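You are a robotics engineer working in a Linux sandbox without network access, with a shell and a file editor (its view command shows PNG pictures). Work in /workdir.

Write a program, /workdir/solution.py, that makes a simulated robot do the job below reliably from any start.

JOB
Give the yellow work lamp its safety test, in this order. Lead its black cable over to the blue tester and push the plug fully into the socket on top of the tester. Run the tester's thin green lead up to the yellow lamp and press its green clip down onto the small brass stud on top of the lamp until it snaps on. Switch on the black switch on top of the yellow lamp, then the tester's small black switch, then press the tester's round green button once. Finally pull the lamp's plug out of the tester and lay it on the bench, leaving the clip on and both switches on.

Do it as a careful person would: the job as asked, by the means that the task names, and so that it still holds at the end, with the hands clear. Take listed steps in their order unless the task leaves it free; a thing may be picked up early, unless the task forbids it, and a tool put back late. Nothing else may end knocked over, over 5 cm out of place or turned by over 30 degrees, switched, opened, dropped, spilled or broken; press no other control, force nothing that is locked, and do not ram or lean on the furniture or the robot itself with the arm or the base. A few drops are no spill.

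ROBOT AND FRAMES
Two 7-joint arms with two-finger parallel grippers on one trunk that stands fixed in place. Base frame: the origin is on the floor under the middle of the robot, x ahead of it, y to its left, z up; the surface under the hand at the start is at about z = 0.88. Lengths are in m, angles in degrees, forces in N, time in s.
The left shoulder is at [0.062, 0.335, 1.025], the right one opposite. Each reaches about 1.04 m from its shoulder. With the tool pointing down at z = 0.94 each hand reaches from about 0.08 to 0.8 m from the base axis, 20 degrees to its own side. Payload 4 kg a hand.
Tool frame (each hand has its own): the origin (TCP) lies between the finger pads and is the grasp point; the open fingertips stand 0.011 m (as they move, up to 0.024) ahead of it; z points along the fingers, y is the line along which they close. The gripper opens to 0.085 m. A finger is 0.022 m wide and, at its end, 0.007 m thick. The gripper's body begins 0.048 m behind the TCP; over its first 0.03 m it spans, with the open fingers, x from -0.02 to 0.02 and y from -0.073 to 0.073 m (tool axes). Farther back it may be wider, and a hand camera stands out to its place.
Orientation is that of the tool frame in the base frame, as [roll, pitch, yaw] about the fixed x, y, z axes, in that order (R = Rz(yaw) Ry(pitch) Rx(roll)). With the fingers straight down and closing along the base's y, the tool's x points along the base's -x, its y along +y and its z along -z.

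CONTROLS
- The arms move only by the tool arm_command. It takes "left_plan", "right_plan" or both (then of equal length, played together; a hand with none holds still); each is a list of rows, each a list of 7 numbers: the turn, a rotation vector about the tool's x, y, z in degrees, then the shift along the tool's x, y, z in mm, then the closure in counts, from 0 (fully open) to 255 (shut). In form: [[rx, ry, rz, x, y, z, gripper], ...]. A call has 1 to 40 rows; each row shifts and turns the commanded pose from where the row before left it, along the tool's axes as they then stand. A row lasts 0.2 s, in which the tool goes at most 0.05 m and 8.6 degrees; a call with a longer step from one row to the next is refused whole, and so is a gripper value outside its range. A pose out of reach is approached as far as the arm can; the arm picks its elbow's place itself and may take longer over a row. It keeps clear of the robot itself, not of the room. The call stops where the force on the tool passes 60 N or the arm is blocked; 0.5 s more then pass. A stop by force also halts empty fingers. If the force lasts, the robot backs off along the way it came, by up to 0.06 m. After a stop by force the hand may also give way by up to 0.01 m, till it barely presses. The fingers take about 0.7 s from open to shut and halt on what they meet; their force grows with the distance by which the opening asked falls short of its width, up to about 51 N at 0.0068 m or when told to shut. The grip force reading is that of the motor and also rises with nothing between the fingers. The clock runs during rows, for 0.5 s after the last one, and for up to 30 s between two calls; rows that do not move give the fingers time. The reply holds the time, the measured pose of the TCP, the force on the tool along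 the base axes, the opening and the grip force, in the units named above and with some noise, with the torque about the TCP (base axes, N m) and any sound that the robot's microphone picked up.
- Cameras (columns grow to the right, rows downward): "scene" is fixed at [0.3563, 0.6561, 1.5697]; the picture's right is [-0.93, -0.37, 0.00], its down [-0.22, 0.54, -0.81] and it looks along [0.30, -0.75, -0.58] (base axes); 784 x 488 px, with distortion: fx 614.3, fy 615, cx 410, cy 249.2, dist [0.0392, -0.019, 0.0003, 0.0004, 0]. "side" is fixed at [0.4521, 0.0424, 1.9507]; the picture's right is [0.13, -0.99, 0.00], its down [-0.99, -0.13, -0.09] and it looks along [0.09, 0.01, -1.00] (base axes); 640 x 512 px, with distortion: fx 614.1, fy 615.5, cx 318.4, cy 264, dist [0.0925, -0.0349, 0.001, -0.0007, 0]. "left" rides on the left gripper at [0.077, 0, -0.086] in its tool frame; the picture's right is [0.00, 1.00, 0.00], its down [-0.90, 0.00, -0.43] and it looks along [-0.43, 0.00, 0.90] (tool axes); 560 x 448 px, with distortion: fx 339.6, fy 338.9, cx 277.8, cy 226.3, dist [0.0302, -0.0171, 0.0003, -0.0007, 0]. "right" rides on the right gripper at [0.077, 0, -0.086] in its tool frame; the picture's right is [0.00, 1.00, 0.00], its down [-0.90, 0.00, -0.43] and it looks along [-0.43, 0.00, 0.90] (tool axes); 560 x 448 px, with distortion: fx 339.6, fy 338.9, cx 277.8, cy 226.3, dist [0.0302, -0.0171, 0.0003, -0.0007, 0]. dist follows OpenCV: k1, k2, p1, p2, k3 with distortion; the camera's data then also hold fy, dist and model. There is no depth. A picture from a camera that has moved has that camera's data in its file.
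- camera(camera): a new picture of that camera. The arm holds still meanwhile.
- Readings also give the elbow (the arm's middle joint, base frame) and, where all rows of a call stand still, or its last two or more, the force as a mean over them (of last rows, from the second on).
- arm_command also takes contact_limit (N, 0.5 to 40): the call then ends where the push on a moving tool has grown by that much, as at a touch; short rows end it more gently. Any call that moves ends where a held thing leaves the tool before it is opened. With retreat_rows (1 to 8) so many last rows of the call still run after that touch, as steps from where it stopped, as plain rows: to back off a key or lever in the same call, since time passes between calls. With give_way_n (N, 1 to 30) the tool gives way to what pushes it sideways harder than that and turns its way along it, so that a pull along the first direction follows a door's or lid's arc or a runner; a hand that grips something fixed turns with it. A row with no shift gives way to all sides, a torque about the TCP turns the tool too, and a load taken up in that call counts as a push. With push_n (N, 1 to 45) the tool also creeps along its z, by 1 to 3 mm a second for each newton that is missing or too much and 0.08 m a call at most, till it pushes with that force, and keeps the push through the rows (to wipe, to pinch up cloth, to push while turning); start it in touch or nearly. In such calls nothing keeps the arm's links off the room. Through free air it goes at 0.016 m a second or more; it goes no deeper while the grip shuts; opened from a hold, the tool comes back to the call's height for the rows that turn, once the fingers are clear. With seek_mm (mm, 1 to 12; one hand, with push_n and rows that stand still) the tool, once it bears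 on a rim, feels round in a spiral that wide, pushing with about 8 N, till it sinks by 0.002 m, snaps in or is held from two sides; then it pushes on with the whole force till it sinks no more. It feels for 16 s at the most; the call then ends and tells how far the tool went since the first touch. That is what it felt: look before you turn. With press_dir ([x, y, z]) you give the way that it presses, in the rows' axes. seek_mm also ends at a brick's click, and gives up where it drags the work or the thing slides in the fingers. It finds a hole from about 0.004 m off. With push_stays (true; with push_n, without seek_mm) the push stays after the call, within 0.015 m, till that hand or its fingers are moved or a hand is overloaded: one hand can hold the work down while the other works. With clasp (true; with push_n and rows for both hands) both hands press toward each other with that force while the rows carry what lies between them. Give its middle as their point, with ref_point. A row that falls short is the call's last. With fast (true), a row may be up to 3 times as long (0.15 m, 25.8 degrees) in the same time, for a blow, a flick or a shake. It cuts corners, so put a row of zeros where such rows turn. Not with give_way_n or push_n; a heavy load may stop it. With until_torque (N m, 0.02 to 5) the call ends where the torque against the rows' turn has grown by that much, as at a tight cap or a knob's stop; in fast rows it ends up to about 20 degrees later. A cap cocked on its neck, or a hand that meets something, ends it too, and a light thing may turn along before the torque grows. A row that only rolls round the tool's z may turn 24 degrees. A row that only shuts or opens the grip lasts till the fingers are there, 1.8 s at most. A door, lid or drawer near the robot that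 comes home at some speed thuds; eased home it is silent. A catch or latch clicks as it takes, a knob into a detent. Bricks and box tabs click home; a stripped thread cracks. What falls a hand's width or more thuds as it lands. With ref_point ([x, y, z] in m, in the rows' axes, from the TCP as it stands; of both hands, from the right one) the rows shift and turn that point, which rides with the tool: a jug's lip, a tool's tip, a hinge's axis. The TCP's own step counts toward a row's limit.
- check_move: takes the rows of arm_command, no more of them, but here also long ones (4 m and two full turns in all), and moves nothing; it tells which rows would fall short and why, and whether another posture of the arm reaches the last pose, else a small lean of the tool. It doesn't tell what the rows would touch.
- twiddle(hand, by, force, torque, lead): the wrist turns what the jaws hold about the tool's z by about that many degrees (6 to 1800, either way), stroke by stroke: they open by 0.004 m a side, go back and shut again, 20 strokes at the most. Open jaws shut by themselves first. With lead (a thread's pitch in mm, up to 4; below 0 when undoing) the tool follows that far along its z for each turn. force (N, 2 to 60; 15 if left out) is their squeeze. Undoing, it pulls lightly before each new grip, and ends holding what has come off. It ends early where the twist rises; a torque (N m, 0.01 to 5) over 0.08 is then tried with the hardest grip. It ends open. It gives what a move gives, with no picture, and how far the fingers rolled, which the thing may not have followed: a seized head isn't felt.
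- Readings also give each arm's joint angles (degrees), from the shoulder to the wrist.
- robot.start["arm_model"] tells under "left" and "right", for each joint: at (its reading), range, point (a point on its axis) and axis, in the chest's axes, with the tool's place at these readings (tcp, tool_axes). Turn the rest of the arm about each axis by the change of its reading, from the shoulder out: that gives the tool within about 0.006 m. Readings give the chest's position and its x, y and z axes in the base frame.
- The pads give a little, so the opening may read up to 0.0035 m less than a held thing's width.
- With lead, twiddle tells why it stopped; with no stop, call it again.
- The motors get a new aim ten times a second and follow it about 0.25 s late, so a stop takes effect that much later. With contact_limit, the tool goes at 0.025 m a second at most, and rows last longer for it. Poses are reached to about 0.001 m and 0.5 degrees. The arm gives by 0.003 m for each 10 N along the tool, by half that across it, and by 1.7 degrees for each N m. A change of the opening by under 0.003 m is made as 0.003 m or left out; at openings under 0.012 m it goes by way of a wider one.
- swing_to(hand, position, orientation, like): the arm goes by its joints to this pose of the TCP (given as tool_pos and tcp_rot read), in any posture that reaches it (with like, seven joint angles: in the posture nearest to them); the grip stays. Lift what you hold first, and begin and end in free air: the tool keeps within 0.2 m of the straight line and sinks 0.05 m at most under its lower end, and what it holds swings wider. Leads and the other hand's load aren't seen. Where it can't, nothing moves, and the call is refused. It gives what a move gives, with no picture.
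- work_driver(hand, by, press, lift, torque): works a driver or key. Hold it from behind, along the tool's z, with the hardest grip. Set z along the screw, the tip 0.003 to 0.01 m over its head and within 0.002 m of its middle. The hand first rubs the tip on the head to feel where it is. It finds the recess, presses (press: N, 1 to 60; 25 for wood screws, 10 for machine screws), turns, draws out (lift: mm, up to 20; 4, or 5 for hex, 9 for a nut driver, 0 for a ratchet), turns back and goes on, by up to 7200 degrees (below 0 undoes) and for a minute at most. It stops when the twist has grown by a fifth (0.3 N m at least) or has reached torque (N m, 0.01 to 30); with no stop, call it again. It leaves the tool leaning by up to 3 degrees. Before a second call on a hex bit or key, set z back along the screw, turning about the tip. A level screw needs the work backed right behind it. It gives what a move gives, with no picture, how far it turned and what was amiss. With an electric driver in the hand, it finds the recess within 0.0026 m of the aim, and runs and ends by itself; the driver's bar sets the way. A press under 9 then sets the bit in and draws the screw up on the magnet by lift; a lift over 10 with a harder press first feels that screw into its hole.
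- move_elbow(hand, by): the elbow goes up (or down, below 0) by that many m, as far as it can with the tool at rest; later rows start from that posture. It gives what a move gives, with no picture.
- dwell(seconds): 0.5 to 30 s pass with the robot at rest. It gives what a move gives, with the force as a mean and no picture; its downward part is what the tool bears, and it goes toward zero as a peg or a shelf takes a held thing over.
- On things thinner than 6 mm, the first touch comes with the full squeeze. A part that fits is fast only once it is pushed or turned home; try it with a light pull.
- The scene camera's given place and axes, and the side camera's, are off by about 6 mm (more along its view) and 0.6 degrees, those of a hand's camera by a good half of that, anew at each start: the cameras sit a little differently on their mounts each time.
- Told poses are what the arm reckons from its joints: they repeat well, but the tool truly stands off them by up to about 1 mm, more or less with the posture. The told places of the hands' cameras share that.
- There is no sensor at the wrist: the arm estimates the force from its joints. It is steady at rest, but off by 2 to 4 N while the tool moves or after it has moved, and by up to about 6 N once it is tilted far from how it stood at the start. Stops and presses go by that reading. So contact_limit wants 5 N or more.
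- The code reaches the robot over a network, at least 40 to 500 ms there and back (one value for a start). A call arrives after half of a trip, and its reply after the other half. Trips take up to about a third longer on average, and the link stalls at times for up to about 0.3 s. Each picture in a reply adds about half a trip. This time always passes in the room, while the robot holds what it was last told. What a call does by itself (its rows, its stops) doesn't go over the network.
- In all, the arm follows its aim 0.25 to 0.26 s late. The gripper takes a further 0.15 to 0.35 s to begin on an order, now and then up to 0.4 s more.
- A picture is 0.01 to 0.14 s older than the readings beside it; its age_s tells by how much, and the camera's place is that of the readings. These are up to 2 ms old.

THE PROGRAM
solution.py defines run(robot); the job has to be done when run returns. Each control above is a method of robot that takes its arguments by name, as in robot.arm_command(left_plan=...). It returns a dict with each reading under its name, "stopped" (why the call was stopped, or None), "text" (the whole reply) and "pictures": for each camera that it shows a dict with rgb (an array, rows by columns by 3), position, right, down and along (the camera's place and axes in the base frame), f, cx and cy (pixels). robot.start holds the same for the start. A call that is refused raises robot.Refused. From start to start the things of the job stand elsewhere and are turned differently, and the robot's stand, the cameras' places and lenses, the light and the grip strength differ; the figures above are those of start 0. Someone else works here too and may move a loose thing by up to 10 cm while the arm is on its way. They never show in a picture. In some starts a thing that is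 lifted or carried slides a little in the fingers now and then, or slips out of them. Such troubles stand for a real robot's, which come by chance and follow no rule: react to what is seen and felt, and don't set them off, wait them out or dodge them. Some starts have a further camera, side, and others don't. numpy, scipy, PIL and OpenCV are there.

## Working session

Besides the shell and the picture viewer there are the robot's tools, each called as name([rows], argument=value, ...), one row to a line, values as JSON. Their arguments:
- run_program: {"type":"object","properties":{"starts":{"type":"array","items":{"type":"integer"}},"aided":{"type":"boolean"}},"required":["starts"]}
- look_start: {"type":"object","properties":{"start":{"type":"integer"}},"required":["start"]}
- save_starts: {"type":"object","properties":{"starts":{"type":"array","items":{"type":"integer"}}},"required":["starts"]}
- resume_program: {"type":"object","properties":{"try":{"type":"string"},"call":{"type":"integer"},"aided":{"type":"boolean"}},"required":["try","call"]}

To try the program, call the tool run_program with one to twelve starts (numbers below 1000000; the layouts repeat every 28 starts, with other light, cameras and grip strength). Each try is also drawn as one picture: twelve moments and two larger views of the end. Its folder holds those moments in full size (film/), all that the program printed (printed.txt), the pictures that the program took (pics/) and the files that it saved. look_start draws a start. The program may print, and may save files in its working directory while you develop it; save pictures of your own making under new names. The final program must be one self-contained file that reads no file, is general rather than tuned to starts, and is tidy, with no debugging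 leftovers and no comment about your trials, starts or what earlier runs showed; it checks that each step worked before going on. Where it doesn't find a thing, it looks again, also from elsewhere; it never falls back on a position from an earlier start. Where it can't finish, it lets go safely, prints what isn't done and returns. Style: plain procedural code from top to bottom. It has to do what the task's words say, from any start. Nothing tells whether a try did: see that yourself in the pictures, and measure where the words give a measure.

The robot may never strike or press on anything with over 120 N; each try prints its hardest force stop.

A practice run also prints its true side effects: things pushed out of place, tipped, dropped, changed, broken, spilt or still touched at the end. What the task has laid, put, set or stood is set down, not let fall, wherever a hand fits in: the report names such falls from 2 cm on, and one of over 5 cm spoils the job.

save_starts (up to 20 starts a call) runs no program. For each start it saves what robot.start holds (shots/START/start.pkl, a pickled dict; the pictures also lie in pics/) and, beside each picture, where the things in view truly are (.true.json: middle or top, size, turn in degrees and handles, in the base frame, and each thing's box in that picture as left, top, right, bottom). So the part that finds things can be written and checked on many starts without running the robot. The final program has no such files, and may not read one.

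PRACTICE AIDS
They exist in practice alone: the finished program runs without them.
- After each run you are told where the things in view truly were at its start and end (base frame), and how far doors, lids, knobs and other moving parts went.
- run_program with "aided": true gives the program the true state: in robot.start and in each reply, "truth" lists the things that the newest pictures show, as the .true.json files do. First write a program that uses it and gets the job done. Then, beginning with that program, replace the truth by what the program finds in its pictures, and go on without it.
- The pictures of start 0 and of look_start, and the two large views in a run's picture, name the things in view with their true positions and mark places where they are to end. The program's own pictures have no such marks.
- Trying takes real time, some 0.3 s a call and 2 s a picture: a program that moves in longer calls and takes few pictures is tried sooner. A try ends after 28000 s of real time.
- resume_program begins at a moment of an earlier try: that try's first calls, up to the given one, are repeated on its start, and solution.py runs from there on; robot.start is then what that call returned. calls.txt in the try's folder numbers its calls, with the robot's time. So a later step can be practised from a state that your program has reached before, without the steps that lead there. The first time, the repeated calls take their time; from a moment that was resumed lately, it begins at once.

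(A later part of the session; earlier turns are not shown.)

run_program(starts=[4,7,19,20,10,11,12,14,16,22,24,25], aided=true)

```text
start 4: the program ran to its end; ended at 466 s after 265 calls; force stops 0; side effects: none; picture: runs/017_start4/film.png
truly, at the start (base frame, m): yellow task lamp plug middle [0.752, 0.047, 0.902], turned 173.0 degrees; test outlet on top of the appliance tester middle [0.55, -0.145, 0.958], turned 90.0 degrees; yellow task lamp middle [0.614, 0.165, 0.967], turned -173.0 degrees; yellow task lamp switch middle [0.613, 0.17, 1.06], turned to -0.0 degrees (shut 0.0, open 60.0); appliance tester power switch middle [0.515, 0.015, 0.95], turned to -0.0 degrees (shut 0.0, open 60.0); appliance tester test button middle [0.52, -0.04, 0.944], slid to -0.0 (shut 0.0, open 0.004); voltage pen switch middle [0.367, -0.283, 0.908], turned to -0.0 degrees (shut 0.0, open 60.0); voltage pen middle [0.357, -0.335, 0.891], turned 170.0 degrees; heat gun lead middle [0.712, -0.478, 1.041]; electrician bench second drawer middle [0.476, -0.262, 0.762], slid to 0.0 (shut 0.0, open 0.34); green earth clip middle [0.47, 0.17, 0.897], turned -90.0 degrees; white flex offcut middle [0.332, 0.075, 0.883]; earth test lead middle [0.409, 0.016, 0.883]; hank of earth sleeving middle [0.717, 0.125, 1.461], turned -90.0 degrees
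truly, at the end (base frame, m): yellow task lamp plug middle [0.55, -0.145, 0.979], turned 90.0 degrees; test outlet on top of the appliance tester middle [0.55, -0.145, 0.958], turned 90.0 degrees; yellow task lamp middle [0.614, 0.154, 0.977], turned -180.0 degrees; yellow task lamp switch middle [0.614, 0.182, 1.065], turned to -0.0 degrees (shut 0.0, open 60.0); appliance tester power switch middle [0.515, 0.015, 0.95], turned to -0.0 degrees (shut 0.0, open 60.0); appliance tester test button middle [0.52, -0.04, 0.944], slid to -0.0 (shut 0.0, open 0.004); heat gun dial middle [0.455, -0.55, 1.095], turned to 0.0 degrees (shut 0.0, open 120.0); red task lamp switch middle [0.595, 0.48, 1.06], turned to -0.0 degrees (shut 0.0, open 60.0); box of cable clips middle [0.697, -0.392, 1.472], turned -92.0 degrees; box of cable clips middle [0.697, -0.485, 1.472], turned -89.0 degrees; red task lamp middle [0.6, 0.48, 0.967], turned -90.0 degrees; voltage pen switch middle [0.367, -0.283, 0.908], turned to -0.0 degrees (shut 0.0, open 60.0); cross screwdriver middle [0.703, -0.2, 1.465], turned -92.0 degrees; voltage pen middle [0.357, -0.335, 0.891], turned 170.0 degrees; heat gun lead middle [0.712, -0.478, 1.041]; green earth clip middle [0.474, 0.182, 0.9], turned -122.0 degrees
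truly, parts that move: yellow task lamp switch turns from 0 (shut) to 60 (open) degrees: -0 at the start, -0 to -0 on the way, -0 at the end; appliance tester power switch turns from 0 (shut) to 60 (open) degrees: -0 at the start, -0 to -0 on the way, -0 at the end; appliance tester test button slides from 0 (shut) to 4 (open) mm: -0 at the start, -0 to -0 on the way, -0 at the end; voltage pen switch turns from 0 (shut) to 60 (open) degrees: -0 at the start, -0 to -0 on the way, -0 at the end; electrician bench second drawer slides from 0 (shut) to 340 (open) mm: 0 at the start, 0 to 0 on the way, 0 at the end; red task lamp switch turns from 0 (shut) to 60 (open) degrees: -0 at the start, -0 to -0 on the way, -0 at the end; electrician bench first drawer slides from 0 (shut) to 340 (open) mm: 0 at the start, 0 to 0 on the way, 0 at the end; heat gun dial turns from 0 (shut) to 120 (open) degrees: 0 at the start, 0 to 0 on the way, 0 at the end
Done: find the tester and the lamp
Done: plug the lamp into the tester
Not done: snap the clip onto the stud
Not done: switch the lamp on
Not done: switch the tester on
Not done: press the test button
Not done: unplug the lamp and lay the plug on the bench
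Not done: see that the clip and both switches are still on

start 7: the program ran to its end; ended at 322 s after 179 calls; force stops 0; side effects: none; picture: runs/017_start7/film.png
truly, at the start (base frame, m): yellow task lamp plug middle [0.822, 0.161, 0.902], turned -116.0 degrees; test outlet on top of the appliance tester middle [0.55, -0.195, 0.958], turned 90.0 degrees; yellow task lamp middle [0.55, 0.272, 0.967], turned 169.0 degrees; yellow task lamp switch middle [0.551, 0.277, 1.06], turned to -0.0 degrees (shut 0.0, open 60.0); appliance tester power switch middle [0.515, -0.035, 0.95], turned to -0.0 degrees (shut 0.0, open 60.0); appliance tester test button middle [0.52, -0.09, 0.944], slid to -0.0 (shut 0.0, open 0.004); voltage pen switch middle [0.367, -0.333, 0.908], turned to -0.0 degrees (shut 0.0, open 60.0); voltage pen middle [0.357, -0.385, 0.891], turned 170.0 degrees; heat gun dial middle [0.455, -0.6, 1.095], turned to 0.0 degrees (shut 0.0, open 120.0); electrician bench second drawer middle [0.476, -0.312, 0.762], slid to 0.0 (shut 0.0, open 0.34); earth test lead middle [0.409, -0.034, 0.883]; heat gun lead middle [0.712, -0.528, 1.041]; red task lamp switch middle [0.595, 0.43, 1.06], turned to -0.0 degrees (shut 0.0, open 60.0); green earth clip middle [0.47, 0.12, 0.897], turned -90.0 degrees; white flex offcut middle [0.332, 0.025, 0.883]; ceiling rose middle [0.71, 0.21, 1.467], turned -88.0 degrees
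truly, at the end (base frame, m): yellow task lamp plug middle [0.702, -0.028, 0.904], turned -120.0 degrees; test outlet on top of the appliance tester middle [0.55, -0.195, 0.958], turned 90.0 degrees; yellow task lamp middle [0.55, 0.272, 0.967], turned 169.0 degrees; yellow task lamp switch middle [0.549, 0.267, 1.06], turned to 60.0 degrees (shut 0.0, open 60.0); appliance tester power switch middle [0.525, -0.035, 0.95], turned to 60.0 degrees (shut 0.0, open 60.0); appliance tester test button middle [0.52, -0.09, 0.944], slid to -0.0 (shut 0.0, open 0.004); green earth clip middle [0.511, 0.28, 1.071], turned -31.0 degrees; red task lamp switch middle [0.595, 0.43, 1.06], turned to -0.0 degrees (shut 0.0, open 60.0); heat gun dial middle [0.455, -0.6, 1.095], turned to 0.0 degrees (shut 0.0, open 120.0); ceiling rose middle [0.71, 0.31, 1.467], turned -89.0 degrees; ceiling rose middle [0.71, 0.41, 1.467], turned -89.0 degrees; red task lamp middle [0.6, 0.43, 0.967], turned -90.0 degrees; voltage pen switch middle [0.367, -0.333, 0.908], turned to -0.0 degrees (shut 0.0, open 60.0); ceiling rose middle [0.71, 0.21, 1.467], turned -88.0 degrees; voltage pen middle [0.357, -0.385, 0.891], turned 170.0 degrees; heat gun lead middle [0.712, -0.528, 1.041]
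truly, parts that move: yellow task lamp switch turns from 0 (shut) to 60 (open) degrees: -0 at the start, -0 to 60 on the way, 60 at the end; appliance tester power switch turns from 0 (shut) to 60 (open) degrees: -0 at the start, -0 to 60 on the way, 60 at the end; appliance tester test button slides from 0 (shut) to 4 (open) mm: -0 at the start, -0 to 3.4 on the way, -0 at the end; voltage pen switch turns from 0 (shut) to 60 (open) degrees: -0 at the start, -0 to -0 on the way, -0 at the end; heat gun dial turns from 0 (shut) to 120 (open) degrees: 0 at the start, 0 to 0 on the way, 0 at the end; electrician bench second drawer slides from 0 (shut) to 340 (open) mm: 0 at the start, 0 to 0 on the way, 0 at the end; red task lamp switch turns from 0 (shut) to 60 (open) degrees: -0 at the start, -0 to -0 on the way, -0 at the end; electrician bench first drawer slides from 0 (shut) to 340 (open) mm: 0 at the start, 0 to 0 on the way, 0 at the end
Done: find the tester and the lamp
Done: plug the lamp into the tester
Done: snap the clip onto the stud
Done: switch the lamp on
Done: switch the tester on
Done: press the test button
Done: unplug the lamp and lay the plug on the bench
Done: see that the clip and both switches are still on

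start 19: the program ran to its end; ended at 283 s after 132 calls; force stops 0; side effects: none; picture: runs/017_start19/film.png
truly, at the start (base frame, m): yellow task lamp plug middle [0.792, 0.241, 0.902], turned 73.0 degrees; test outlet on top of the appliance tester middle [0.55, -0.195, 0.958], turned 90.0 degrees; yellow task lamp middle [0.746, 0.103, 0.967], turned -162.0 degrees; yellow task lamp switch middle [0.744, 0.108, 1.06], turned to -0.0 degrees (shut 0.0, open 60.0); appliance tester power switch middle [0.515, -0.035, 0.95], turned to -0.0 degrees (shut 0.0, open 60.0); appliance tester test button middle [0.52, -0.09, 0.944], slid to -0.0 (shut 0.0, open 0.004); voltage pen switch middle [0.367, -0.333, 0.908], turned to -0.0 degrees (shut 0.0, open 60.0); voltage pen middle [0.357, -0.385, 0.891], turned 170.0 degrees; heat gun dial middle [0.455, -0.6, 1.095], turned to 0.0 degrees (shut 0.0, open 120.0); electrician bench second drawer middle [0.476, -0.312, 0.762], slid to 0.0 (shut 0.0, open 0.34); earth test lead middle [0.409, -0.034, 0.883]; heat gun lead middle [0.712, -0.528, 1.041]; green earth clip middle [0.47, 0.12, 0.897], turned -90.0 degrees; red task lamp switch middle [0.595, 0.43, 1.06], turned to -0.0 degrees (shut 0.0, open 60.0); ceiling rose middle [0.71, 0.21, 1.467], turned -88.0 degrees; white flex offcut middle [0.332, 0.025, 0.883]
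truly, at the end (base frame, m): yellow task lamp plug middle [0.616, -0.077, 0.957], turned -144.0 degrees; test outlet on top of the appliance tester middle [0.55, -0.195, 0.958], turned 90.0 degrees; yellow task lamp middle [0.721, 0.061, 0.967], turned -140.0 degrees; yellow task lamp switch middle [0.725, 0.057, 1.06], turned to 60.0 degrees (shut 0.0, open 60.0); appliance tester power switch middle [0.525, -0.035, 0.95], turned to 60.0 degrees (shut 0.0, open 60.0); appliance tester test button middle [0.52, -0.09, 0.944], slid to -0.0 (shut 0.0, open 0.004); red task lamp switch middle [0.595, 0.43, 1.06], turned to -0.0 degrees (shut 0.0, open 60.0); heat gun dial middle [0.455, -0.6, 1.095], turned to 0.0 degrees (shut 0.0, open 120.0); ceiling rose middle [0.71, 0.41, 1.467], turned -89.0 degrees; ceiling rose middle [0.71, 0.31, 1.467], turned -89.0 degrees; red task lamp middle [0.6, 0.43, 0.967], turned -90.0 degrees; cross screwdriver middle [0.703, -0.25, 1.465], turned -92.0 degrees; voltage pen switch middle [0.367, -0.333, 0.908], turned to -0.0 degrees (shut 0.0, open 60.0); ceiling rose middle [0.71, 0.21, 1.467], turned -88.0 degrees; voltage pen middle [0.357, -0.385, 0.891], turned 170.0 degrees; heat gun lead middle [0.712, -0.528, 1.041]
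truly, parts that move: yellow task lamp switch turns from 0 (shut) to 60 (open) degrees: -0 at the start, -0 to 60 on the way, 60 at the end; appliance tester power switch turns from 0 (shut) to 60 (open) degrees: -0 at the start, -0 to 60 on the way, 60 at the end; appliance tester test button slides from 0 (shut) to 4 (open) mm: -0 at the start, -0 to 2.7 on the way, -0 at the end; voltage pen switch turns from 0 (shut) to 60 (open) degrees: -0 at the start, -0 to -0 on the way, -0 at the end; heat gun dial turns from 0 (shut) to 120 (open) degrees: 0 at the start, 0 to 0 on the way, 0 at the end; electrician bench second drawer slides from 0 (shut) to 340 (open) mm: 0 at the start, 0 to 0 on the way, 0 at the end; red task lamp switch turns from 0 (shut) to 60 (open) degrees: -0 at the start, -0 to -0 on the way, -0 at the end; electrician bench first drawer slides from 0 (shut) to 340 (open) mm: 0 at the start, 0 to 0 on the way, 0 at the end
Done: find the tester and the lamp
Done: plug the lamp into the tester
Done: snap the clip onto the stud
Done: switch the lamp on
Done: switch the tester on
Done: press the test button
Done: unplug the lamp and lay the plug on the bench
Done: see that the clip and both switches are still on

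start 20: the program ran to its end; ended at 1007 s after 556 calls; force stops 0; side effects: task lamp tipped; picture: runs/017_start20/film.png
truly, at the start (base frame, m): yellow task lamp plug middle [0.742, 0.139, 0.898], turned -145.0 degrees; test outlet on top of the appliance tester middle [0.55, -0.245, 0.958], turned 90.0 degrees; yellow task lamp middle [0.765, 0.007, 0.967], turned -55.0 degrees; yellow task lamp switch middle [0.761, 0.004, 1.06], turned to -0.0 degrees (shut 0.0, open 60.0); appliance tester power switch middle [0.515, -0.085, 0.95], turned to -0.0 degrees (shut 0.0, open 60.0); appliance tester test button middle [0.52, -0.14, 0.944], slid to -0.0 (shut 0.0, open 0.004); red task lamp switch middle [0.595, 0.38, 1.06], turned to -0.0 degrees (shut 0.0, open 60.0); red task lamp middle [0.6, 0.38, 0.967], turned -90.0 degrees; green earth clip middle [0.47, 0.07, 0.897], turned -90.0 degrees; voltage pen switch middle [0.367, -0.382, 0.908], turned to -0.0 degrees (shut 0.0, open 60.0); electrician bench first drawer middle [0.476, 0.16, 0.762], slid to 0.0 (shut 0.0, open 0.34); earth test lead middle [0.409, -0.084, 0.883]; yellow task lamp lead middle [0.695, 0.136, 0.92]; white flex offcut middle [0.332, -0.025, 0.883]; red task lamp lead middle [0.747, 0.319, 0.899]
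truly, at the end (base frame, m): yellow task lamp plug middle [0.546, 0.001, 0.906], turned -154.0 degrees; test outlet on top of the appliance tester middle [0.55, -0.245, 0.958], turned 90.0 degrees; yellow task lamp middle [0.735, -0.179, 0.935], turned 90.0 degrees; yellow task lamp switch middle [0.828, -0.18, 0.935], turned to -0.0 degrees (shut 0.0, open 60.0); appliance tester power switch middle [0.515, -0.085, 0.95], turned to -0.0 degrees (shut 0.0, open 60.0); appliance tester test button middle [0.52, -0.14, 0.944], slid to -0.0 (shut 0.0, open 0.004); red task lamp switch middle [0.595, 0.38, 1.06], turned to -0.0 degrees (shut 0.0, open 60.0); heat gun dial middle [0.456, -0.65, 1.095], turned to 0.0 degrees (shut 0.0, open 120.0); ceiling rose middle [0.71, 0.36, 1.467], turned -89.0 degrees; red task lamp middle [0.6, 0.38, 0.967], turned -90.0 degrees; ceiling rose middle [0.71, 0.26, 1.467], turned -89.0 degrees; yellow task lamp lead middle [0.502, -0.181, 0.963]; voltage pen switch middle [0.367, -0.382, 0.908], turned to -0.0 degrees (shut 0.0, open 60.0); voltage pen middle [0.358, -0.435, 0.891], turned 170.0 degrees; ceiling rose middle [0.71, 0.16, 1.467], turned -88.0 degrees; heat gun lead middle [0.712, -0.578, 1.041]
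truly, parts that move: yellow task lamp switch turns from 0 (shut) to 60 (open) degrees: -0 at the start, -0 to 0.2 on the way, -0 at the end; appliance tester power switch turns from 0 (shut) to 60 (open) degrees: -0 at the start, -0 to -0 on the way, -0 at the end; appliance tester test button slides from 0 (shut) to 4 (open) mm: -0 at the start, -0 to -0 on the way, -0 at the end; red task lamp switch turns from 0 (shut) to 60 (open) degrees: -0 at the start, -0 to -0 on the way, -0 at the end; voltage pen switch turns from 0 (shut) to 60 (open) degrees: -0 at the start, -0 to -0 on the way, -0 at the end; electrician bench first drawer slides from 0 (shut) to 340 (open) mm: 0 at the start, 0 to 0 on the way, 0 at the end; heat gun dial turns from 0 (shut) to 120 (open) degrees: 0 at the start, 0 to 0 on the way, 0 at the end; electrician bench second drawer slides from 0 (shut) to 340 (open) mm: 0 at the start, 0 to 0 on the way, 0 at the end
Done: find the tester and the lamp
solution.py:1422: UserWarning: Gimbal lock detected. Setting third angle to zero since it is not possible to uniquely determine all angles.
  goal = best_goal(hand, name, goals) if goals and holds(hand) else None
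solution.py:1816: UserWarning: Gimbal lock detected. Setting third angle to zero since it is not possible to uniquely determine all angles.
  if isinstance(x, (list, tuple)): return "(" + ",".join(_short(y) for y in x[:3]) + (f"..{len(x)})" if len(x) > 3 else ")")
Not done: plug the lamp into the tester
Not done: snap the clip onto the stud
Not done: switch the lamp on
Not done: switch the tester on
Not done: press the test button
Not done: unplug the lamp and lay the plug on the bench
Not done: see that the clip and both switches are still on

start 10: the program ran to its end; ended at 350 s after 154 calls; force stops 0; side effects: none; picture: runs/017_start10/film.png
truly, at the start (base frame, m): yellow task lamp plug middle [0.792, -0.186, 0.9], turned -58.0 degrees; test outlet on top of the appliance tester middle [0.6, -0.245, 0.958], turned 90.0 degrees; yellow task lamp middle [0.555, 0.208, 0.967], turned 13.0 degrees; yellow task lamp switch middle [0.556, 0.203, 1.06], turned to -0.0 degrees (shut 0.0, open 60.0); appliance tester power switch middle [0.565, -0.085, 0.95], turned to -0.0 degrees (shut 0.0, open 60.0); appliance tester test button middle [0.57, -0.14, 0.944], slid to -0.0 (shut 0.0, open 0.004); earth test lead middle [0.459, -0.084, 0.883]; white flex offcut middle [0.382, -0.025, 0.883]; red task lamp switch middle [0.645, 0.38, 1.06], turned to -0.0 degrees (shut 0.0, open 60.0); green earth clip middle [0.52, 0.07, 0.897], turned -90.0 degrees; voltage pen switch middle [0.417, -0.383, 0.908], turned to -0.0 degrees (shut 0.0, open 60.0)
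truly, at the end (base frame, m): yellow task lamp plug middle [0.814, -0.131, 0.901], turned 87.0 degrees; test outlet on top of the appliance tester middle [0.6, -0.245, 0.958], turned 90.0 degrees; yellow task lamp middle [0.558, 0.187, 0.967], turned -3.0 degrees; yellow task lamp switch middle [0.559, 0.192, 1.06], turned to 60.0 degrees (shut 0.0, open 60.0); appliance tester power switch middle [0.575, -0.085, 0.95], turned to 60.0 degrees (shut 0.0, open 60.0); appliance tester test button middle [0.57, -0.14, 0.944], slid to -0.0 (shut 0.0, open 0.004); red task lamp switch middle [0.645, 0.38, 1.06], turned to -0.0 degrees (shut 0.0, open 60.0); green earth clip middle [0.598, 0.186, 1.071], turned -31.0 degrees; voltage pen switch middle [0.417, -0.383, 0.908], turned to -0.0 degrees (shut 0.0, open 60.0); red task lamp middle [0.65, 0.38, 0.967], turned -90.0 degrees; voltage pen middle [0.407, -0.435, 0.891], turned 170.0 degrees; ceiling rose middle [0.76, 0.36, 1.467], turned -89.0 degrees; cross screwdriver middle [0.753, -0.3, 1.465], turned -92.0 degrees; ceiling rose middle [0.76, 0.26, 1.467], turned -89.0 degrees; ceiling rose middle [0.76, 0.16, 1.467], turned -88.0 degrees
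truly, parts that move: yellow task lamp switch turns from 0 (shut) to 60 (open) degrees: -0 at the start, -0 to 60 on the way, 60 at the end; appliance tester power switch turns from 0 (shut) to 60 (open) degrees: -0 at the start, -0 to 60 on the way, 60 at the end; appliance tester test button slides from 0 (shut) to 4 (open) mm: -0 at the start, -0 to 3.5 on the way, -0 at the end; red task lamp switch turns from 0 (shut) to 60 (open) degrees: -0 at the start, -0 to -0 on the way, -0 at the end; voltage pen switch turns from 0 (shut) to 60 (open) degrees: -0 at the start, -0 to -0 on the way, -0 at the end; electrician bench first drawer slides from 0 (shut) to 340 (open) mm: 0 at the start, 0 to 0 on the way, 0 at the end; electrician bench second drawer slides from 0 (shut) to 340 (open) mm: 0 at the start, 0 to 0 on the way, 0 at the end
Done: find the tester and the lamp
Done: plug the lamp into the tester
Done: snap the clip onto the stud
Done: switch the lamp on
Done: switch the tester on
Done: press the test button
Done: unplug the lamp and lay the plug on the bench
Done: see that the clip and both switches are still on

start 11: the program ran to its end; ended at 342 s after 183 calls; force stops 0; side effects: none; picture: runs/017_start11/film.png
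truly, at the start (base frame, m): yellow task lamp plug middle [0.918, -0.083, 0.902], turned -173.0 degrees; test outlet on top of the appliance tester middle [0.65, -0.245, 0.958], turned 90.0 degrees; yellow task lamp middle [0.882, 0.081, 0.967], turned 83.0 degrees; yellow task lamp switch middle [0.887, 0.08, 1.06], turned to -0.0 degrees (shut 0.0, open 60.0); appliance tester power switch middle [0.615, -0.085, 0.95], turned to -0.0 degrees (shut 0.0, open 60.0); appliance tester test button middle [0.62, -0.14, 0.944], slid to -0.0 (shut 0.0, open 0.004); voltage pen switch middle [0.467, -0.383, 0.908], turned to -0.0 degrees (shut 0.0, open 60.0); voltage pen middle [0.457, -0.435, 0.891], turned 170.0 degrees; red task lamp switch middle [0.695, 0.38, 1.06], turned to -0.0 degrees (shut 0.0, open 60.0); red task lamp middle [0.7, 0.38, 0.967], turned -90.0 degrees; earth test lead middle [0.509, -0.084, 0.883]; white flex offcut middle [0.432, -0.025, 0.883]; green earth clip middle [0.57, 0.07, 0.897], turned -90.0 degrees; electrician bench second drawer middle [0.576, -0.362, 0.762], slid to 0.0 (shut 0.0, open 0.34)
truly, at the end (base frame, m): yellow task lamp plug middle [0.87, -0.122, 0.9], turned -117.0 degrees; test outlet on top of the appliance tester middle [0.65, -0.245, 0.958], turned 90.0 degrees; yellow task lamp middle [0.882, 0.081, 0.967], turned 94.0 degrees; yellow task lamp switch middle [0.877, 0.081, 1.06], turned to 60.0 degrees (shut 0.0, open 60.0); appliance tester power switch middle [0.625, -0.085, 0.95], turned to 60.0 degrees (shut 0.0, open 60.0); appliance tester test button middle [0.62, -0.14, 0.944], slid to -0.0 (shut 0.0, open 0.004); red task lamp switch middle [0.695, 0.38, 1.06], turned to -0.0 degrees (shut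 0.0, open 60.0); voltage pen switch middle [0.467, -0.383, 0.908], turned to -0.0 degrees (shut 0.0, open 60.0); voltage pen middle [0.457, -0.435, 0.891], turned 170.0 degrees; red task lamp middle [0.7, 0.38, 0.967], turned -90.0 degrees; cross screwdriver middle [0.803, -0.3, 1.465], turned -92.0 degrees
truly, parts that move: yellow task lamp switch turns from 0 (shut) to 60 (open) degrees: -0 at the start, -0 to 60 on the way, 60 at the end; appliance tester power switch turns from 0 (shut) to 60 (open) degrees: -0 at the start, -0 to 60 on the way, 60 at the end; appliance tester test button slides from 0 (shut) to 4 (open) mm: -0 at the start, -0 to 3.3 on the way, -0 at the end; voltage pen switch turns from 0 (shut) to 60 (open) degrees: -0 at the start, -0 to -0 on the way, -0 at the end; red task lamp switch turns from 0 (shut) to 60 (open) degrees: -0 at the start, -0 to -0 on the way, -0 at the end; electrician bench second drawer slides from 0 (shut) to 340 (open) mm: 0 at the start, 0 to 0 on the way, 0 at the end; electrician bench first drawer slides from 0 (shut) to 340 (open) mm: 0 at the start, 0 to 0 on the way, 0 at the end
Done: find the tester and the lamp
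Done: plug the lamp into the tester
Done: snap the clip onto the stud
Done: switch the lamp on
Done: switch the tester on
Done: press the test button
Done: unplug the lamp and lay the plug on the bench
Done: see that the clip and both switches are still on

start 12: the program ran to its end; ended at 259 s after 122 calls; force stops 0; side effects: none; picture: runs/017_start12/film.png
truly, at the start (base frame, m): yellow task lamp plug middle [0.788, 0.187, 0.902], turned 7.0 degrees; test outlet on top of the appliance tester middle [0.55, -0.145, 0.958], turned 90.0 degrees; yellow task lamp middle [0.628, 0.284, 0.967], turned 110.0 degrees; yellow task lamp switch middle [0.632, 0.286, 1.06], turned to -0.0 degrees (shut 0.0, open 60.0); appliance tester power switch middle [0.515, 0.015, 0.95], turned to -0.0 degrees (shut 0.0, open 60.0); appliance tester test button middle [0.52, -0.04, 0.944], slid to -0.0 (shut 0.0, open 0.004); voltage pen switch middle [0.367, -0.283, 0.908], turned to -0.0 degrees (shut 0.0, open 60.0); heat gun dial middle [0.455, -0.55, 1.095], turned to 0.0 degrees (shut 0.0, open 120.0); voltage pen middle [0.357, -0.335, 0.891], turned 170.0 degrees; heat gun lead middle [0.712, -0.478, 1.041]; electrician bench second drawer middle [0.476, -0.262, 0.762], slid to 0.0 (shut 0.0, open 0.34); earth test lead middle [0.409, 0.016, 0.883]; green earth clip middle [0.47, 0.17, 0.897], turned -90.0 degrees; white flex offcut middle [0.332, 0.075, 0.883]; red task lamp switch middle [0.595, 0.48, 1.06], turned to -0.0 degrees (shut 0.0, open 60.0)
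truly, at the end (base frame, m): yellow task lamp plug middle [0.737, -0.033, 0.902], turned 163.0 degrees; test outlet on top of the appliance tester middle [0.55, -0.145, 0.958], turned 90.0 degrees; yellow task lamp middle [0.628, 0.283, 0.967], turned 111.0 degrees; yellow task lamp switch middle [0.623, 0.281, 1.06], turned to 60.0 degrees (shut 0.0, open 60.0); appliance tester power switch middle [0.525, 0.015, 0.95], turned to 60.0 degrees (shut 0.0, open 60.0); appliance tester test button middle [0.52, -0.04, 0.944], slid to -0.0 (shut 0.0, open 0.004); heat gun dial middle [0.455, -0.55, 1.095], turned to 0.0 degrees (shut 0.0, open 120.0); green earth clip middle [0.613, 0.32, 1.071], turned -50.0 degrees; red task lamp switch middle [0.595, 0.48, 1.06], turned to -0.0 degrees (shut 0.0, open 60.0); ceiling rose middle [0.71, 0.36, 1.467], turned -89.0 degrees; ceiling rose middle [0.71, 0.26, 1.467], turned -88.0 degrees; ceiling rose middle [0.71, 0.46, 1.467], turned -89.0 degrees; red task lamp middle [0.6, 0.48, 0.967], turned -90.0 degrees; voltage pen switch middle [0.367, -0.283, 0.908], turned to -0.0 degrees (shut 0.0, open 60.0); cross screwdriver middle [0.703, -0.2, 1.465], turned -92.0 degrees; voltage pen middle [0.357, -0.335, 0.891], turned 170.0 degrees
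truly, parts that move: yellow task lamp switch turns from 0 (shut) to 60 (open) degrees: -0 at the start, -0 to 60 on the way, 60 at the end; appliance tester power switch turns from 0 (shut) to 60 (open) degrees: -0 at the start, -0 to 60 on the way, 60 at the end; appliance tester test button slides from 0 (shut) to 4 (open) mm: -0 at the start, -0 to 2.9 on the way, -0 at the end; voltage pen switch turns from 0 (shut) to 60 (open) degrees: -0 at the start, -0 to -0 on the way, -0 at the end; heat gun dial turns from 0 (shut) to 120 (open) degrees: 0 at the start, 0 to 0 on the way, 0 at the end; electrician bench second drawer slides from 0 (shut) to 340 (open) mm: 0 at the start, 0 to 0 on the way, 0 at the end; red task lamp switch turns from 0 (shut) to 60 (open) degrees: -0 at the start, -0 to -0 on the way, -0 at the end; electrician bench first drawer slides from 0 (shut) to 340 (open) mm: 0 at the start, 0 to 0 on the way, 0 at the end
Done: find the tester and the lamp
Done: plug the lamp into the tester
Done: snap the clip onto the stud
Done: switch the lamp on
Done: switch the tester on
Done: press the test button
Done: unplug the lamp and lay the plug on the bench
Done: see that the clip and both switches are still on

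start 14: the program ran to its end; ended at 241 s after 128 calls; force stops 0; side effects: none; picture: runs/017_start14/film.png
truly, at the start (base frame, m): yellow task lamp plug middle [0.794, -0.053, 0.902], turned 81.0 degrees; test outlet on top of the appliance tester middle [0.65, -0.245, 0.958], turned 90.0 degrees; yellow task lamp middle [0.696, 0.152, 0.967], turned 108.0 degrees; yellow task lamp switch middle [0.701, 0.154, 1.06], turned to -0.0 degrees (shut 0.0, open 60.0); appliance tester power switch middle [0.615, -0.085, 0.95], turned to -0.0 degrees (shut 0.0, open 60.0); appliance tester test button middle [0.62, -0.14, 0.944], slid to -0.0 (shut 0.0, open 0.004); red task lamp switch middle [0.695, 0.38, 1.06], turned to -0.0 degrees (shut 0.0, open 60.0); red task lamp middle [0.7, 0.38, 0.967], turned -90.0 degrees; green earth clip middle [0.57, 0.07, 0.897], turned -90.0 degrees; white flex offcut middle [0.432, -0.025, 0.883]; earth test lead middle [0.509, -0.084, 0.883]
truly, at the end (base frame, m): yellow task lamp plug middle [0.857, -0.133, 0.902], turned 113.0 degrees; test outlet on top of the appliance tester middle [0.65, -0.245, 0.958], turned 90.0 degrees; yellow task lamp middle [0.696, 0.153, 0.967], turned 108.0 degrees; yellow task lamp switch middle [0.691, 0.151, 1.06], turned to 60.0 degrees (shut 0.0, open 60.0); appliance tester power switch middle [0.625, -0.085, 0.95], turned to 60.0 degrees (shut 0.0, open 60.0); appliance tester test button middle [0.62, -0.14, 0.944], slid to -0.0 (shut 0.0, open 0.004); red task lamp switch middle [0.695, 0.38, 1.06], turned to -0.0 degrees (shut 0.0, open 60.0); voltage pen switch middle [0.467, -0.383, 0.908], turned to -0.0 degrees (shut 0.0, open 60.0); green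 earth clip middle [0.683, 0.191, 1.071], turned -51.0 degrees; voltage pen middle [0.457, -0.435, 0.891], turned 170.0 degrees; red task lamp middle [0.7, 0.38, 0.967], turned -90.0 degrees; cross screwdriver middle [0.803, -0.3, 1.465], turned -92.0 degrees; ceiling rose middle [0.81, 0.36, 1.467], turned -89.0 degrees; ceiling rose middle [0.81, 0.26, 1.467], turned -89.0 degrees; box of cable clips middle [0.797, -0.492, 1.472], turned -92.0 degrees
truly, parts that move: yellow task lamp switch turns from 0 (shut) to 60 (open) degrees: -0 at the start, -0 to 60 on the way, 60 at the end; appliance tester power switch turns from 0 (shut) to 60 (open) degrees: -0 at the start, -0 to 60 on the way, 60 at the end; appliance tester test button slides from 0 (shut) to 4 (open) mm: -0 at the start, -0 to 2.7 on the way, -0 at the end; red task lamp switch turns from 0 (shut) to 60 (open) degrees: -0 at the start, -0 to -0 on the way, -0 at the end; voltage pen switch turns from 0 (shut) to 60 (open) degrees: -0 at the start, -0 to -0 on the way, -0 at the end; electrician bench first drawer slides from 0 (shut) to 340 (open) mm: 0 at the start, 0 to 0 on the way, 0 at the end; electrician bench second drawer slides from 0 (shut) to 340 (open) mm: 0 at the start, 0 to 0 on the way, 0 at the end
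Done: find the tester and the lamp
Done: plug the lamp into the tester
Done: snap the clip onto the stud
Done: switch the lamp on
Done: switch the tester on
Done: press the test button
Done: unplug the lamp and lay the plug on the bench
Done: see that the clip and both switches are still on

start 16: the program ran to its end; ended at 500 s after 283 calls; force stops 0; side effects: none; picture: runs/017_start16/film.png
truly, at the start (base frame, m): yellow task lamp plug middle [0.748, 0.105, 0.902], turned 11.0 degrees; test outlet on top of the appliance tester middle [0.65, -0.195, 0.958], turned 90.0 degrees; yellow task lamp middle [0.867, 0.073, 0.967], turned 110.0 degrees; yellow task lamp switch middle [0.872, 0.075, 1.06], turned to -0.0 degrees (shut 0.0, open 60.0); appliance tester power switch middle [0.615, -0.035, 0.95], turned to -0.0 degrees (shut 0.0, open 60.0); appliance tester test button middle [0.62, -0.09, 0.944], slid to -0.0 (shut 0.0, open 0.004); voltage pen switch middle [0.467, -0.333, 0.908], turned to -0.0 degrees (shut 0.0, open 60.0); white flex offcut middle [0.432, 0.025, 0.883]; earth test lead middle [0.509, -0.034, 0.883]; green earth clip middle [0.57, 0.12, 0.897], turned -90.0 degrees
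truly, at the end (base frame, m): yellow task lamp plug middle [0.846, -0.083, 0.902], turned 74.0 degrees; test outlet on top of the appliance tester middle [0.65, -0.195, 0.958], turned 90.0 degrees; yellow task lamp middle [0.866, 0.073, 0.967], turned 114.0 degrees; yellow task lamp switch middle [0.861, 0.071, 1.06], turned to 59.9 degrees (shut 0.0, open 60.0); appliance tester power switch middle [0.625, -0.035, 0.95], turned to 60.0 degrees (shut 0.0, open 60.0); appliance tester test button middle [0.62, -0.09, 0.944], slid to -0.0 (shut 0.0, open 0.004); heat gun dial middle [0.555, -0.6, 1.095], turned to 0.0 degrees (shut 0.0, open 120.0); red task lamp switch middle [0.695, 0.43, 1.06], turned to -0.0 degrees (shut 0.0, open 60.0); voltage pen switch middle [0.467, -0.333, 0.908], turned to -0.0 degrees (shut 0.0, open 60.0); voltage pen middle [0.457, -0.385, 0.891], turned 170.0 degrees; red task lamp middle [0.7, 0.43, 0.967], turned -90.0 degrees; ceiling rose middle [0.81, 0.31, 1.467], turned -89.0 degrees; ceiling rose middle [0.81, 0.41, 1.467], turned -89.0 degrees; cross screwdriver middle [0.803, -0.25, 1.465], turned -92.0 degrees
truly, parts that move: yellow task lamp switch turns from 0 (shut) to 60 (open) degrees: -0 at the start, -0 to 59.9 on the way, 59.9 at the end; appliance tester power switch turns from 0 (shut) to 60 (open) degrees: -0 at the start, -0 to 60 on the way, 60 at the end; appliance tester test button slides from 0 (shut) to 4 (open) mm: -0 at the start, -0 to 3.5 on the way, -0 at the end; voltage pen switch turns from 0 (shut) to 60 (open) degrees: -0 at the start, -0 to -0 on the way, -0 at the end; red task lamp switch turns from 0 (shut) to 60 (open) degrees: -0 at the start, -0 to -0 on the way, -0 at the end; heat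 gun dial turns from 0 (shut) to 120 (open) degrees: 0 at the start, 0 to 0 on the way, 0 at the end; electrician bench first drawer slides from 0 (shut) to 340 (open) mm: 0 at the start, 0 to 0 on the way, 0 at the end; electrician bench second drawer slides from 0 (shut) to 340 (open) mm: 0 at the start, 0 to 0 on the way, 0 at the end
Done: find the tester and the lamp
Done: plug the lamp into the tester
Done: snap the clip onto the stud
Done: switch the lamp on
Done: switch the tester on
Done: press the test button
Done: unplug the lamp and lay the plug on the bench
Done: see that the clip and both switches are still on

start 22: the program ran to its end; ended at 461 s after 248 calls; force stops 0; side effects: none; picture: runs/017_start22/film.png
truly, at the start (base frame, m): yellow task lamp plug middle [0.833, -0.133, 0.902], turned -99.0 degrees; test outlet on top of the appliance tester middle [0.6, -0.195, 0.958], turned 90.0 degrees; yellow task lamp middle [0.846, 0.197, 0.967], turned -6.0 degrees; yellow task lamp switch middle [0.846, 0.192, 1.06], turned to -0.0 degrees (shut 0.0, open 60.0); appliance tester power switch middle [0.565, -0.035, 0.95], turned to -0.0 degrees (shut 0.0, open 60.0); appliance tester test button middle [0.57, -0.09, 0.944], slid to -0.0 (shut 0.0, open 0.004); voltage pen switch middle [0.417, -0.333, 0.908], turned to -0.0 degrees (shut 0.0, open 60.0); voltage pen middle [0.407, -0.385, 0.891], turned 170.0 degrees; red task lamp switch middle [0.645, 0.43, 1.06], turned to -0.0 degrees (shut 0.0, open 60.0); red task lamp middle [0.65, 0.43, 0.967], turned -90.0 degrees; green earth clip middle [0.52, 0.12, 0.897], turned -90.0 degrees; white flex offcut middle [0.382, 0.025, 0.883]; earth test lead middle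 [0.459, -0.034, 0.883]; electrician bench second drawer middle [0.526, -0.312, 0.762], slid to 0.0 (shut 0.0, open 0.34); electrician bench first drawer middle [0.526, 0.209, 0.762], slid to 0.0 (shut 0.0, open 0.34); heat gun lead middle [0.762, -0.528, 1.041]
truly, at the end (base frame, m): yellow task lamp plug middle [0.728, -0.03, 0.897], turned -61.0 degrees; test outlet on top of the appliance tester middle [0.6, -0.195, 0.958], turned 90.0 degrees; yellow task lamp middle [0.845, 0.196, 0.967], turned -6.0 degrees; yellow task lamp switch middle [0.846, 0.201, 1.06], turned to 60.0 degrees (shut 0.0, open 60.0); appliance tester power switch middle [0.575, -0.035, 0.95], turned to 60.0 degrees (shut 0.0, open 60.0); appliance tester test button middle [0.57, -0.09, 0.944], slid to -0.0 (shut 0.0, open 0.004); heat gun dial middle [0.505, -0.6, 1.095], turned to 0.0 degrees (shut 0.0, open 120.0); red task lamp switch middle [0.645, 0.43, 1.06], turned to -0.0 degrees (shut 0.0, open 60.0); voltage pen switch middle [0.417, -0.333, 0.908], turned to -0.0 degrees (shut 0.0, open 60.0); voltage pen middle [0.407, -0.385, 0.891], turned 170.0 degrees; red task lamp middle [0.65, 0.43, 0.967], turned -90.0 degrees; ceiling rose middle [0.76, 0.31, 1.467], turned -89.0 degrees; ceiling rose middle [0.76, 0.41, 1.467], turned -89.0 degrees; box of cable clips middle [0.747, -0.442, 1.472], turned -92.0 degrees; cross screwdriver middle [0.753, -0.25, 1.465], turned -92.0 degrees; ceiling rose middle [0.76, 0.21, 1.467], turned -88.0 degrees
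truly, parts that move: yellow task lamp switch turns from 0 (shut) to 60 (open) degrees: -0 at the start, -0 to 60 on the way, 60 at the end; appliance tester power switch turns from 0 (shut) to 60 (open) degrees: -0 at the start, -0 to 60 on the way, 60 at the end; appliance tester test button slides from 0 (shut) to 4 (open) mm: -0 at the start, -0 to 2.5 on the way, -0 at the end; voltage pen switch turns from 0 (shut) to 60 (open) degrees: -0 at the start, -0 to -0 on the way, -0 at the end; red task lamp switch turns from 0 (shut) to 60 (open) degrees: -0 at the start, -0 to -0 on the way, -0 at the end; electrician bench second drawer slides from 0 (shut) to 340 (open) mm: 0 at the start, 0 to 0 on the way, 0 at the end; electrician bench first drawer slides from 0 (shut) to 340 (open) mm: 0 at the start, 0 to 0 on the way, 0 at the end; heat gun dial turns from 0 (shut) to 120 (open) degrees: 0 at the start, 0 to 0 on the way, 0 at the end
Done: find the tester and the lamp
Done: plug the lamp into the tester
Done: snap the clip onto the stud
Done: switch the lamp on
Done: switch the tester on
Done: press the test button
Done: unplug the lamp and lay the plug on the bench
Done: see that the clip and both switches are still on

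start 24: the program ran to its end; ended at 242 s after 127 calls; force stops 0; side effects: none; picture: runs/017_start24/film.png
truly, at the start (base frame, m): yellow task lamp plug middle [0.875, -0.052, 0.902], turned -24.0 degrees; test outlet on top of the appliance tester middle [0.6, -0.195, 0.958], turned 90.0 degrees; yellow task lamp middle [0.664, 0.236, 0.967], turned 126.0 degrees; yellow task lamp switch middle [0.668, 0.239, 1.06], turned to -0.0 degrees (shut 0.0, open 60.0); appliance tester power switch middle [0.565, -0.035, 0.95], turned to -0.0 degrees (shut 0.0, open 60.0); appliance tester test button middle [0.57, -0.09, 0.944], slid to -0.0 (shut 0.0, open 0.004); voltage pen switch middle [0.417, -0.333, 0.908], turned to -0.0 degrees (shut 0.0, open 60.0); voltage pen middle [0.407, -0.385, 0.891], turned 170.0 degrees; earth test lead middle [0.459, -0.034, 0.883]; electrician bench second drawer middle [0.526, -0.312, 0.762], slid to 0.0 (shut 0.0, open 0.34); white flex offcut middle [0.382, 0.025, 0.883]; green earth clip middle [0.52, 0.12, 0.897], turned -90.0 degrees; heat gun lead middle [0.762, -0.528, 1.041]
truly, at the end (base frame, m): yellow task lamp plug middle [0.748, -0.023, 0.902], turned 91.0 degrees; test outlet on top of the appliance tester middle [0.6, -0.195, 0.958], turned 90.0 degrees; yellow task lamp middle [0.663, 0.235, 0.967], turned 128.0 degrees; yellow task lamp switch middle [0.659, 0.232, 1.06], turned to 60.0 degrees (shut 0.0, open 60.0); appliance tester power switch middle [0.575, -0.035, 0.95], turned to 60.0 degrees (shut 0.0, open 60.0); appliance tester test button middle [0.57, -0.09, 0.944], slid to -0.0 (shut 0.0, open 0.004); heat gun dial middle [0.505, -0.6, 1.095], turned to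 0.0 degrees (shut 0.0, open 120.0); green earth clip middle [0.639, 0.267, 1.071], turned -55.0 degrees; red task lamp switch middle [0.645, 0.43, 1.06], turned to -0.0 degrees (shut 0.0, open 60.0); voltage pen switch middle [0.417, -0.333, 0.908], turned to -0.0 degrees (shut 0.0, open 60.0); voltage pen middle [0.407, -0.385, 0.891], turned 170.0 degrees; red task lamp middle [0.65, 0.43, 0.967], turned -90.0 degrees; ceiling rose middle [0.76, 0.31, 1.467], turned -89.0 degrees; cross screwdriver middle [0.753, -0.25, 1.465], turned -92.0 degrees; ceiling rose middle [0.76, 0.21, 1.467], turned -88.0 degrees; heat gun lead middle [0.762, -0.528, 1.041]
truly, parts that move: yellow task lamp switch turns from 0 (shut) to 60 (open) degrees: -0 at the start, -0 to 60 on the way, 60 at the end; appliance tester power switch turns from 0 (shut) to 60 (open) degrees: -0 at the start, -0 to 60 on the way, 60 at the end; appliance tester test button slides from 0 (shut) to 4 (open) mm: -0 at the start, -0 to 3 on the way, -0 at the end; voltage pen switch turns from 0 (shut) to 60 (open) degrees: -0 at the start, -0 to -0 on the way, -0 at the end; electrician bench second drawer slides from 0 (shut) to 340 (open) mm: 0 at the start, 0 to 0 on the way, 0 at the end; red task lamp switch turns from 0 (shut) to 60 (open) degrees: -0 at the start, -0 to -0 on the way, -0 at the end; electrician bench first drawer slides from 0 (shut) to 340 (open) mm: 0 at the start, 0 to 0 on the way, 0 at the end; heat gun dial turns from 0 (shut) to 120 (open) degrees: 0 at the start, 0 to 0 on the way, 0 at the end
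Done: find the tester and the lamp
Done: plug the lamp into the tester
Done: snap the clip onto the stud
Done: switch the lamp on
Done: switch the tester on
Done: press the test button
Done: unplug the lamp and lay the plug on the bench
Done: see that the clip and both switches are still on

start 25: the program ran to its end; ended at 256 s after 134 calls; force stops 0; side effects: none; picture: runs/017_start25/film.png
truly, at the start (base frame, m): yellow task lamp plug middle [0.9, -0.088, 0.902], turned -109.0 degrees; test outlet on top of the appliance tester middle [0.65, -0.245, 0.958], turned 90.0 degrees; yellow task lamp middle [0.526, 0.259, 0.967], turned 91.0 degrees; yellow task lamp switch middle [0.531, 0.259, 1.06], turned to -0.0 degrees (shut 0.0, open 60.0); appliance tester power switch middle [0.615, -0.085, 0.95], turned to -0.0 degrees (shut 0.0, open 60.0); appliance tester test button middle [0.62, -0.14, 0.944], slid to -0.0 (shut 0.0, open 0.004); voltage pen switch middle [0.467, -0.383, 0.908], turned to -0.0 degrees (shut 0.0, open 60.0); voltage pen middle [0.457, -0.435, 0.891], turned 170.0 degrees; red task lamp switch middle [0.695, 0.38, 1.06], turned to -0.0 degrees (shut 0.0, open 60.0); heat gun dial middle [0.555, -0.65, 1.095], turned to 0.0 degrees (shut 0.0, open 120.0); red task lamp middle [0.7, 0.38, 0.967], turned -90.0 degrees; earth test lead middle [0.509, -0.084, 0.883]; white flex offcut middle [0.432, -0.025, 0.883]; green earth clip middle [0.57, 0.07, 0.897], turned -90.0 degrees; yellow task lamp lead middle [0.647, 0.146, 0.894]; electrician bench second drawer middle [0.576, -0.362, 0.762], slid to 0.0 (shut 0.0, open 0.34)
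truly, at the end (base frame, m): yellow task lamp plug middle [0.79, -0.137, 0.899], turned -66.0 degrees; test outlet on top of the appliance tester middle [0.65, -0.245, 0.958], turned 90.0 degrees; yellow task lamp middle [0.526, 0.259, 0.967], turned 90.0 degrees; yellow task lamp switch middle [0.522, 0.259, 1.06], turned to 59.6 degrees (shut 0.0, open 60.0); appliance tester power switch middle [0.625, -0.085, 0.95], turned to 60.0 degrees (shut 0.0, open 60.0); appliance tester test button middle [0.62, -0.14, 0.944], slid to -0.0 (shut 0.0, open 0.004); green earth clip middle [0.526, 0.299, 1.071], turned -47.0 degrees; red task lamp switch middle [0.695, 0.38, 1.06], turned to -0.0 degrees (shut 0.0, open 60.0); heat gun dial middle [0.555, -0.65, 1.095], turned to 0.0 degrees (shut 0.0, open 120.0); voltage pen switch middle [0.467, -0.383, 0.908], turned to -0.0 degrees (shut 0.0, open 60.0); voltage pen middle [0.457, -0.435, 0.891], turned 170.0 degrees; red task lamp middle [0.7, 0.38, 0.967], turned -90.0 degrees; ceiling rose middle [0.81, 0.36, 1.467], turned -89.0 degrees; ceiling rose middle [0.81, 0.26, 1.467], turned -89.0 degrees
truly, parts that move: yellow task lamp switch turns from 0 (shut) to 60 (open) degrees: -0 at the start, -0 to 60 on the way, 59.6 at the end; appliance tester power switch turns from 0 (shut) to 60 (open) degrees: -0 at the start, -0 to 60 on the way, 60 at the end; appliance tester test button slides from 0 (shut) to 4 (open) mm: -0 at the start, -0 to 3 on the way, -0 at the end; voltage pen switch turns from 0 (shut) to 60 (open) degrees: -0 at the start, -0 to -0 on the way, -0 at the end; red task lamp switch turns from 0 (shut) to 60 (open) degrees: -0 at the start, -0 to -0 on the way, -0 at the end; heat gun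 dial turns from 0 (shut) to 120 (open) degrees: 0 at the start, 0 to 0 on the way, 0 at the end; electrician bench second drawer slides from 0 (shut) to 340 (open) mm: 0 at the start, 0 to 0 on the way, 0 at the end; electrician bench first drawer slides from 0 (shut) to 340 (open) mm: 0 at the start, 0 to 0 on the way, 0 at the end
Done: find the tester and the lamp
Done: plug the lamp into the tester
Done: snap the clip onto the stud
Done: switch the lamp on
Done: switch the tester on
Done: press the test button
Done: unplug the lamp and lay the plug on the bench
Done: see that the clip and both switches are still on
```

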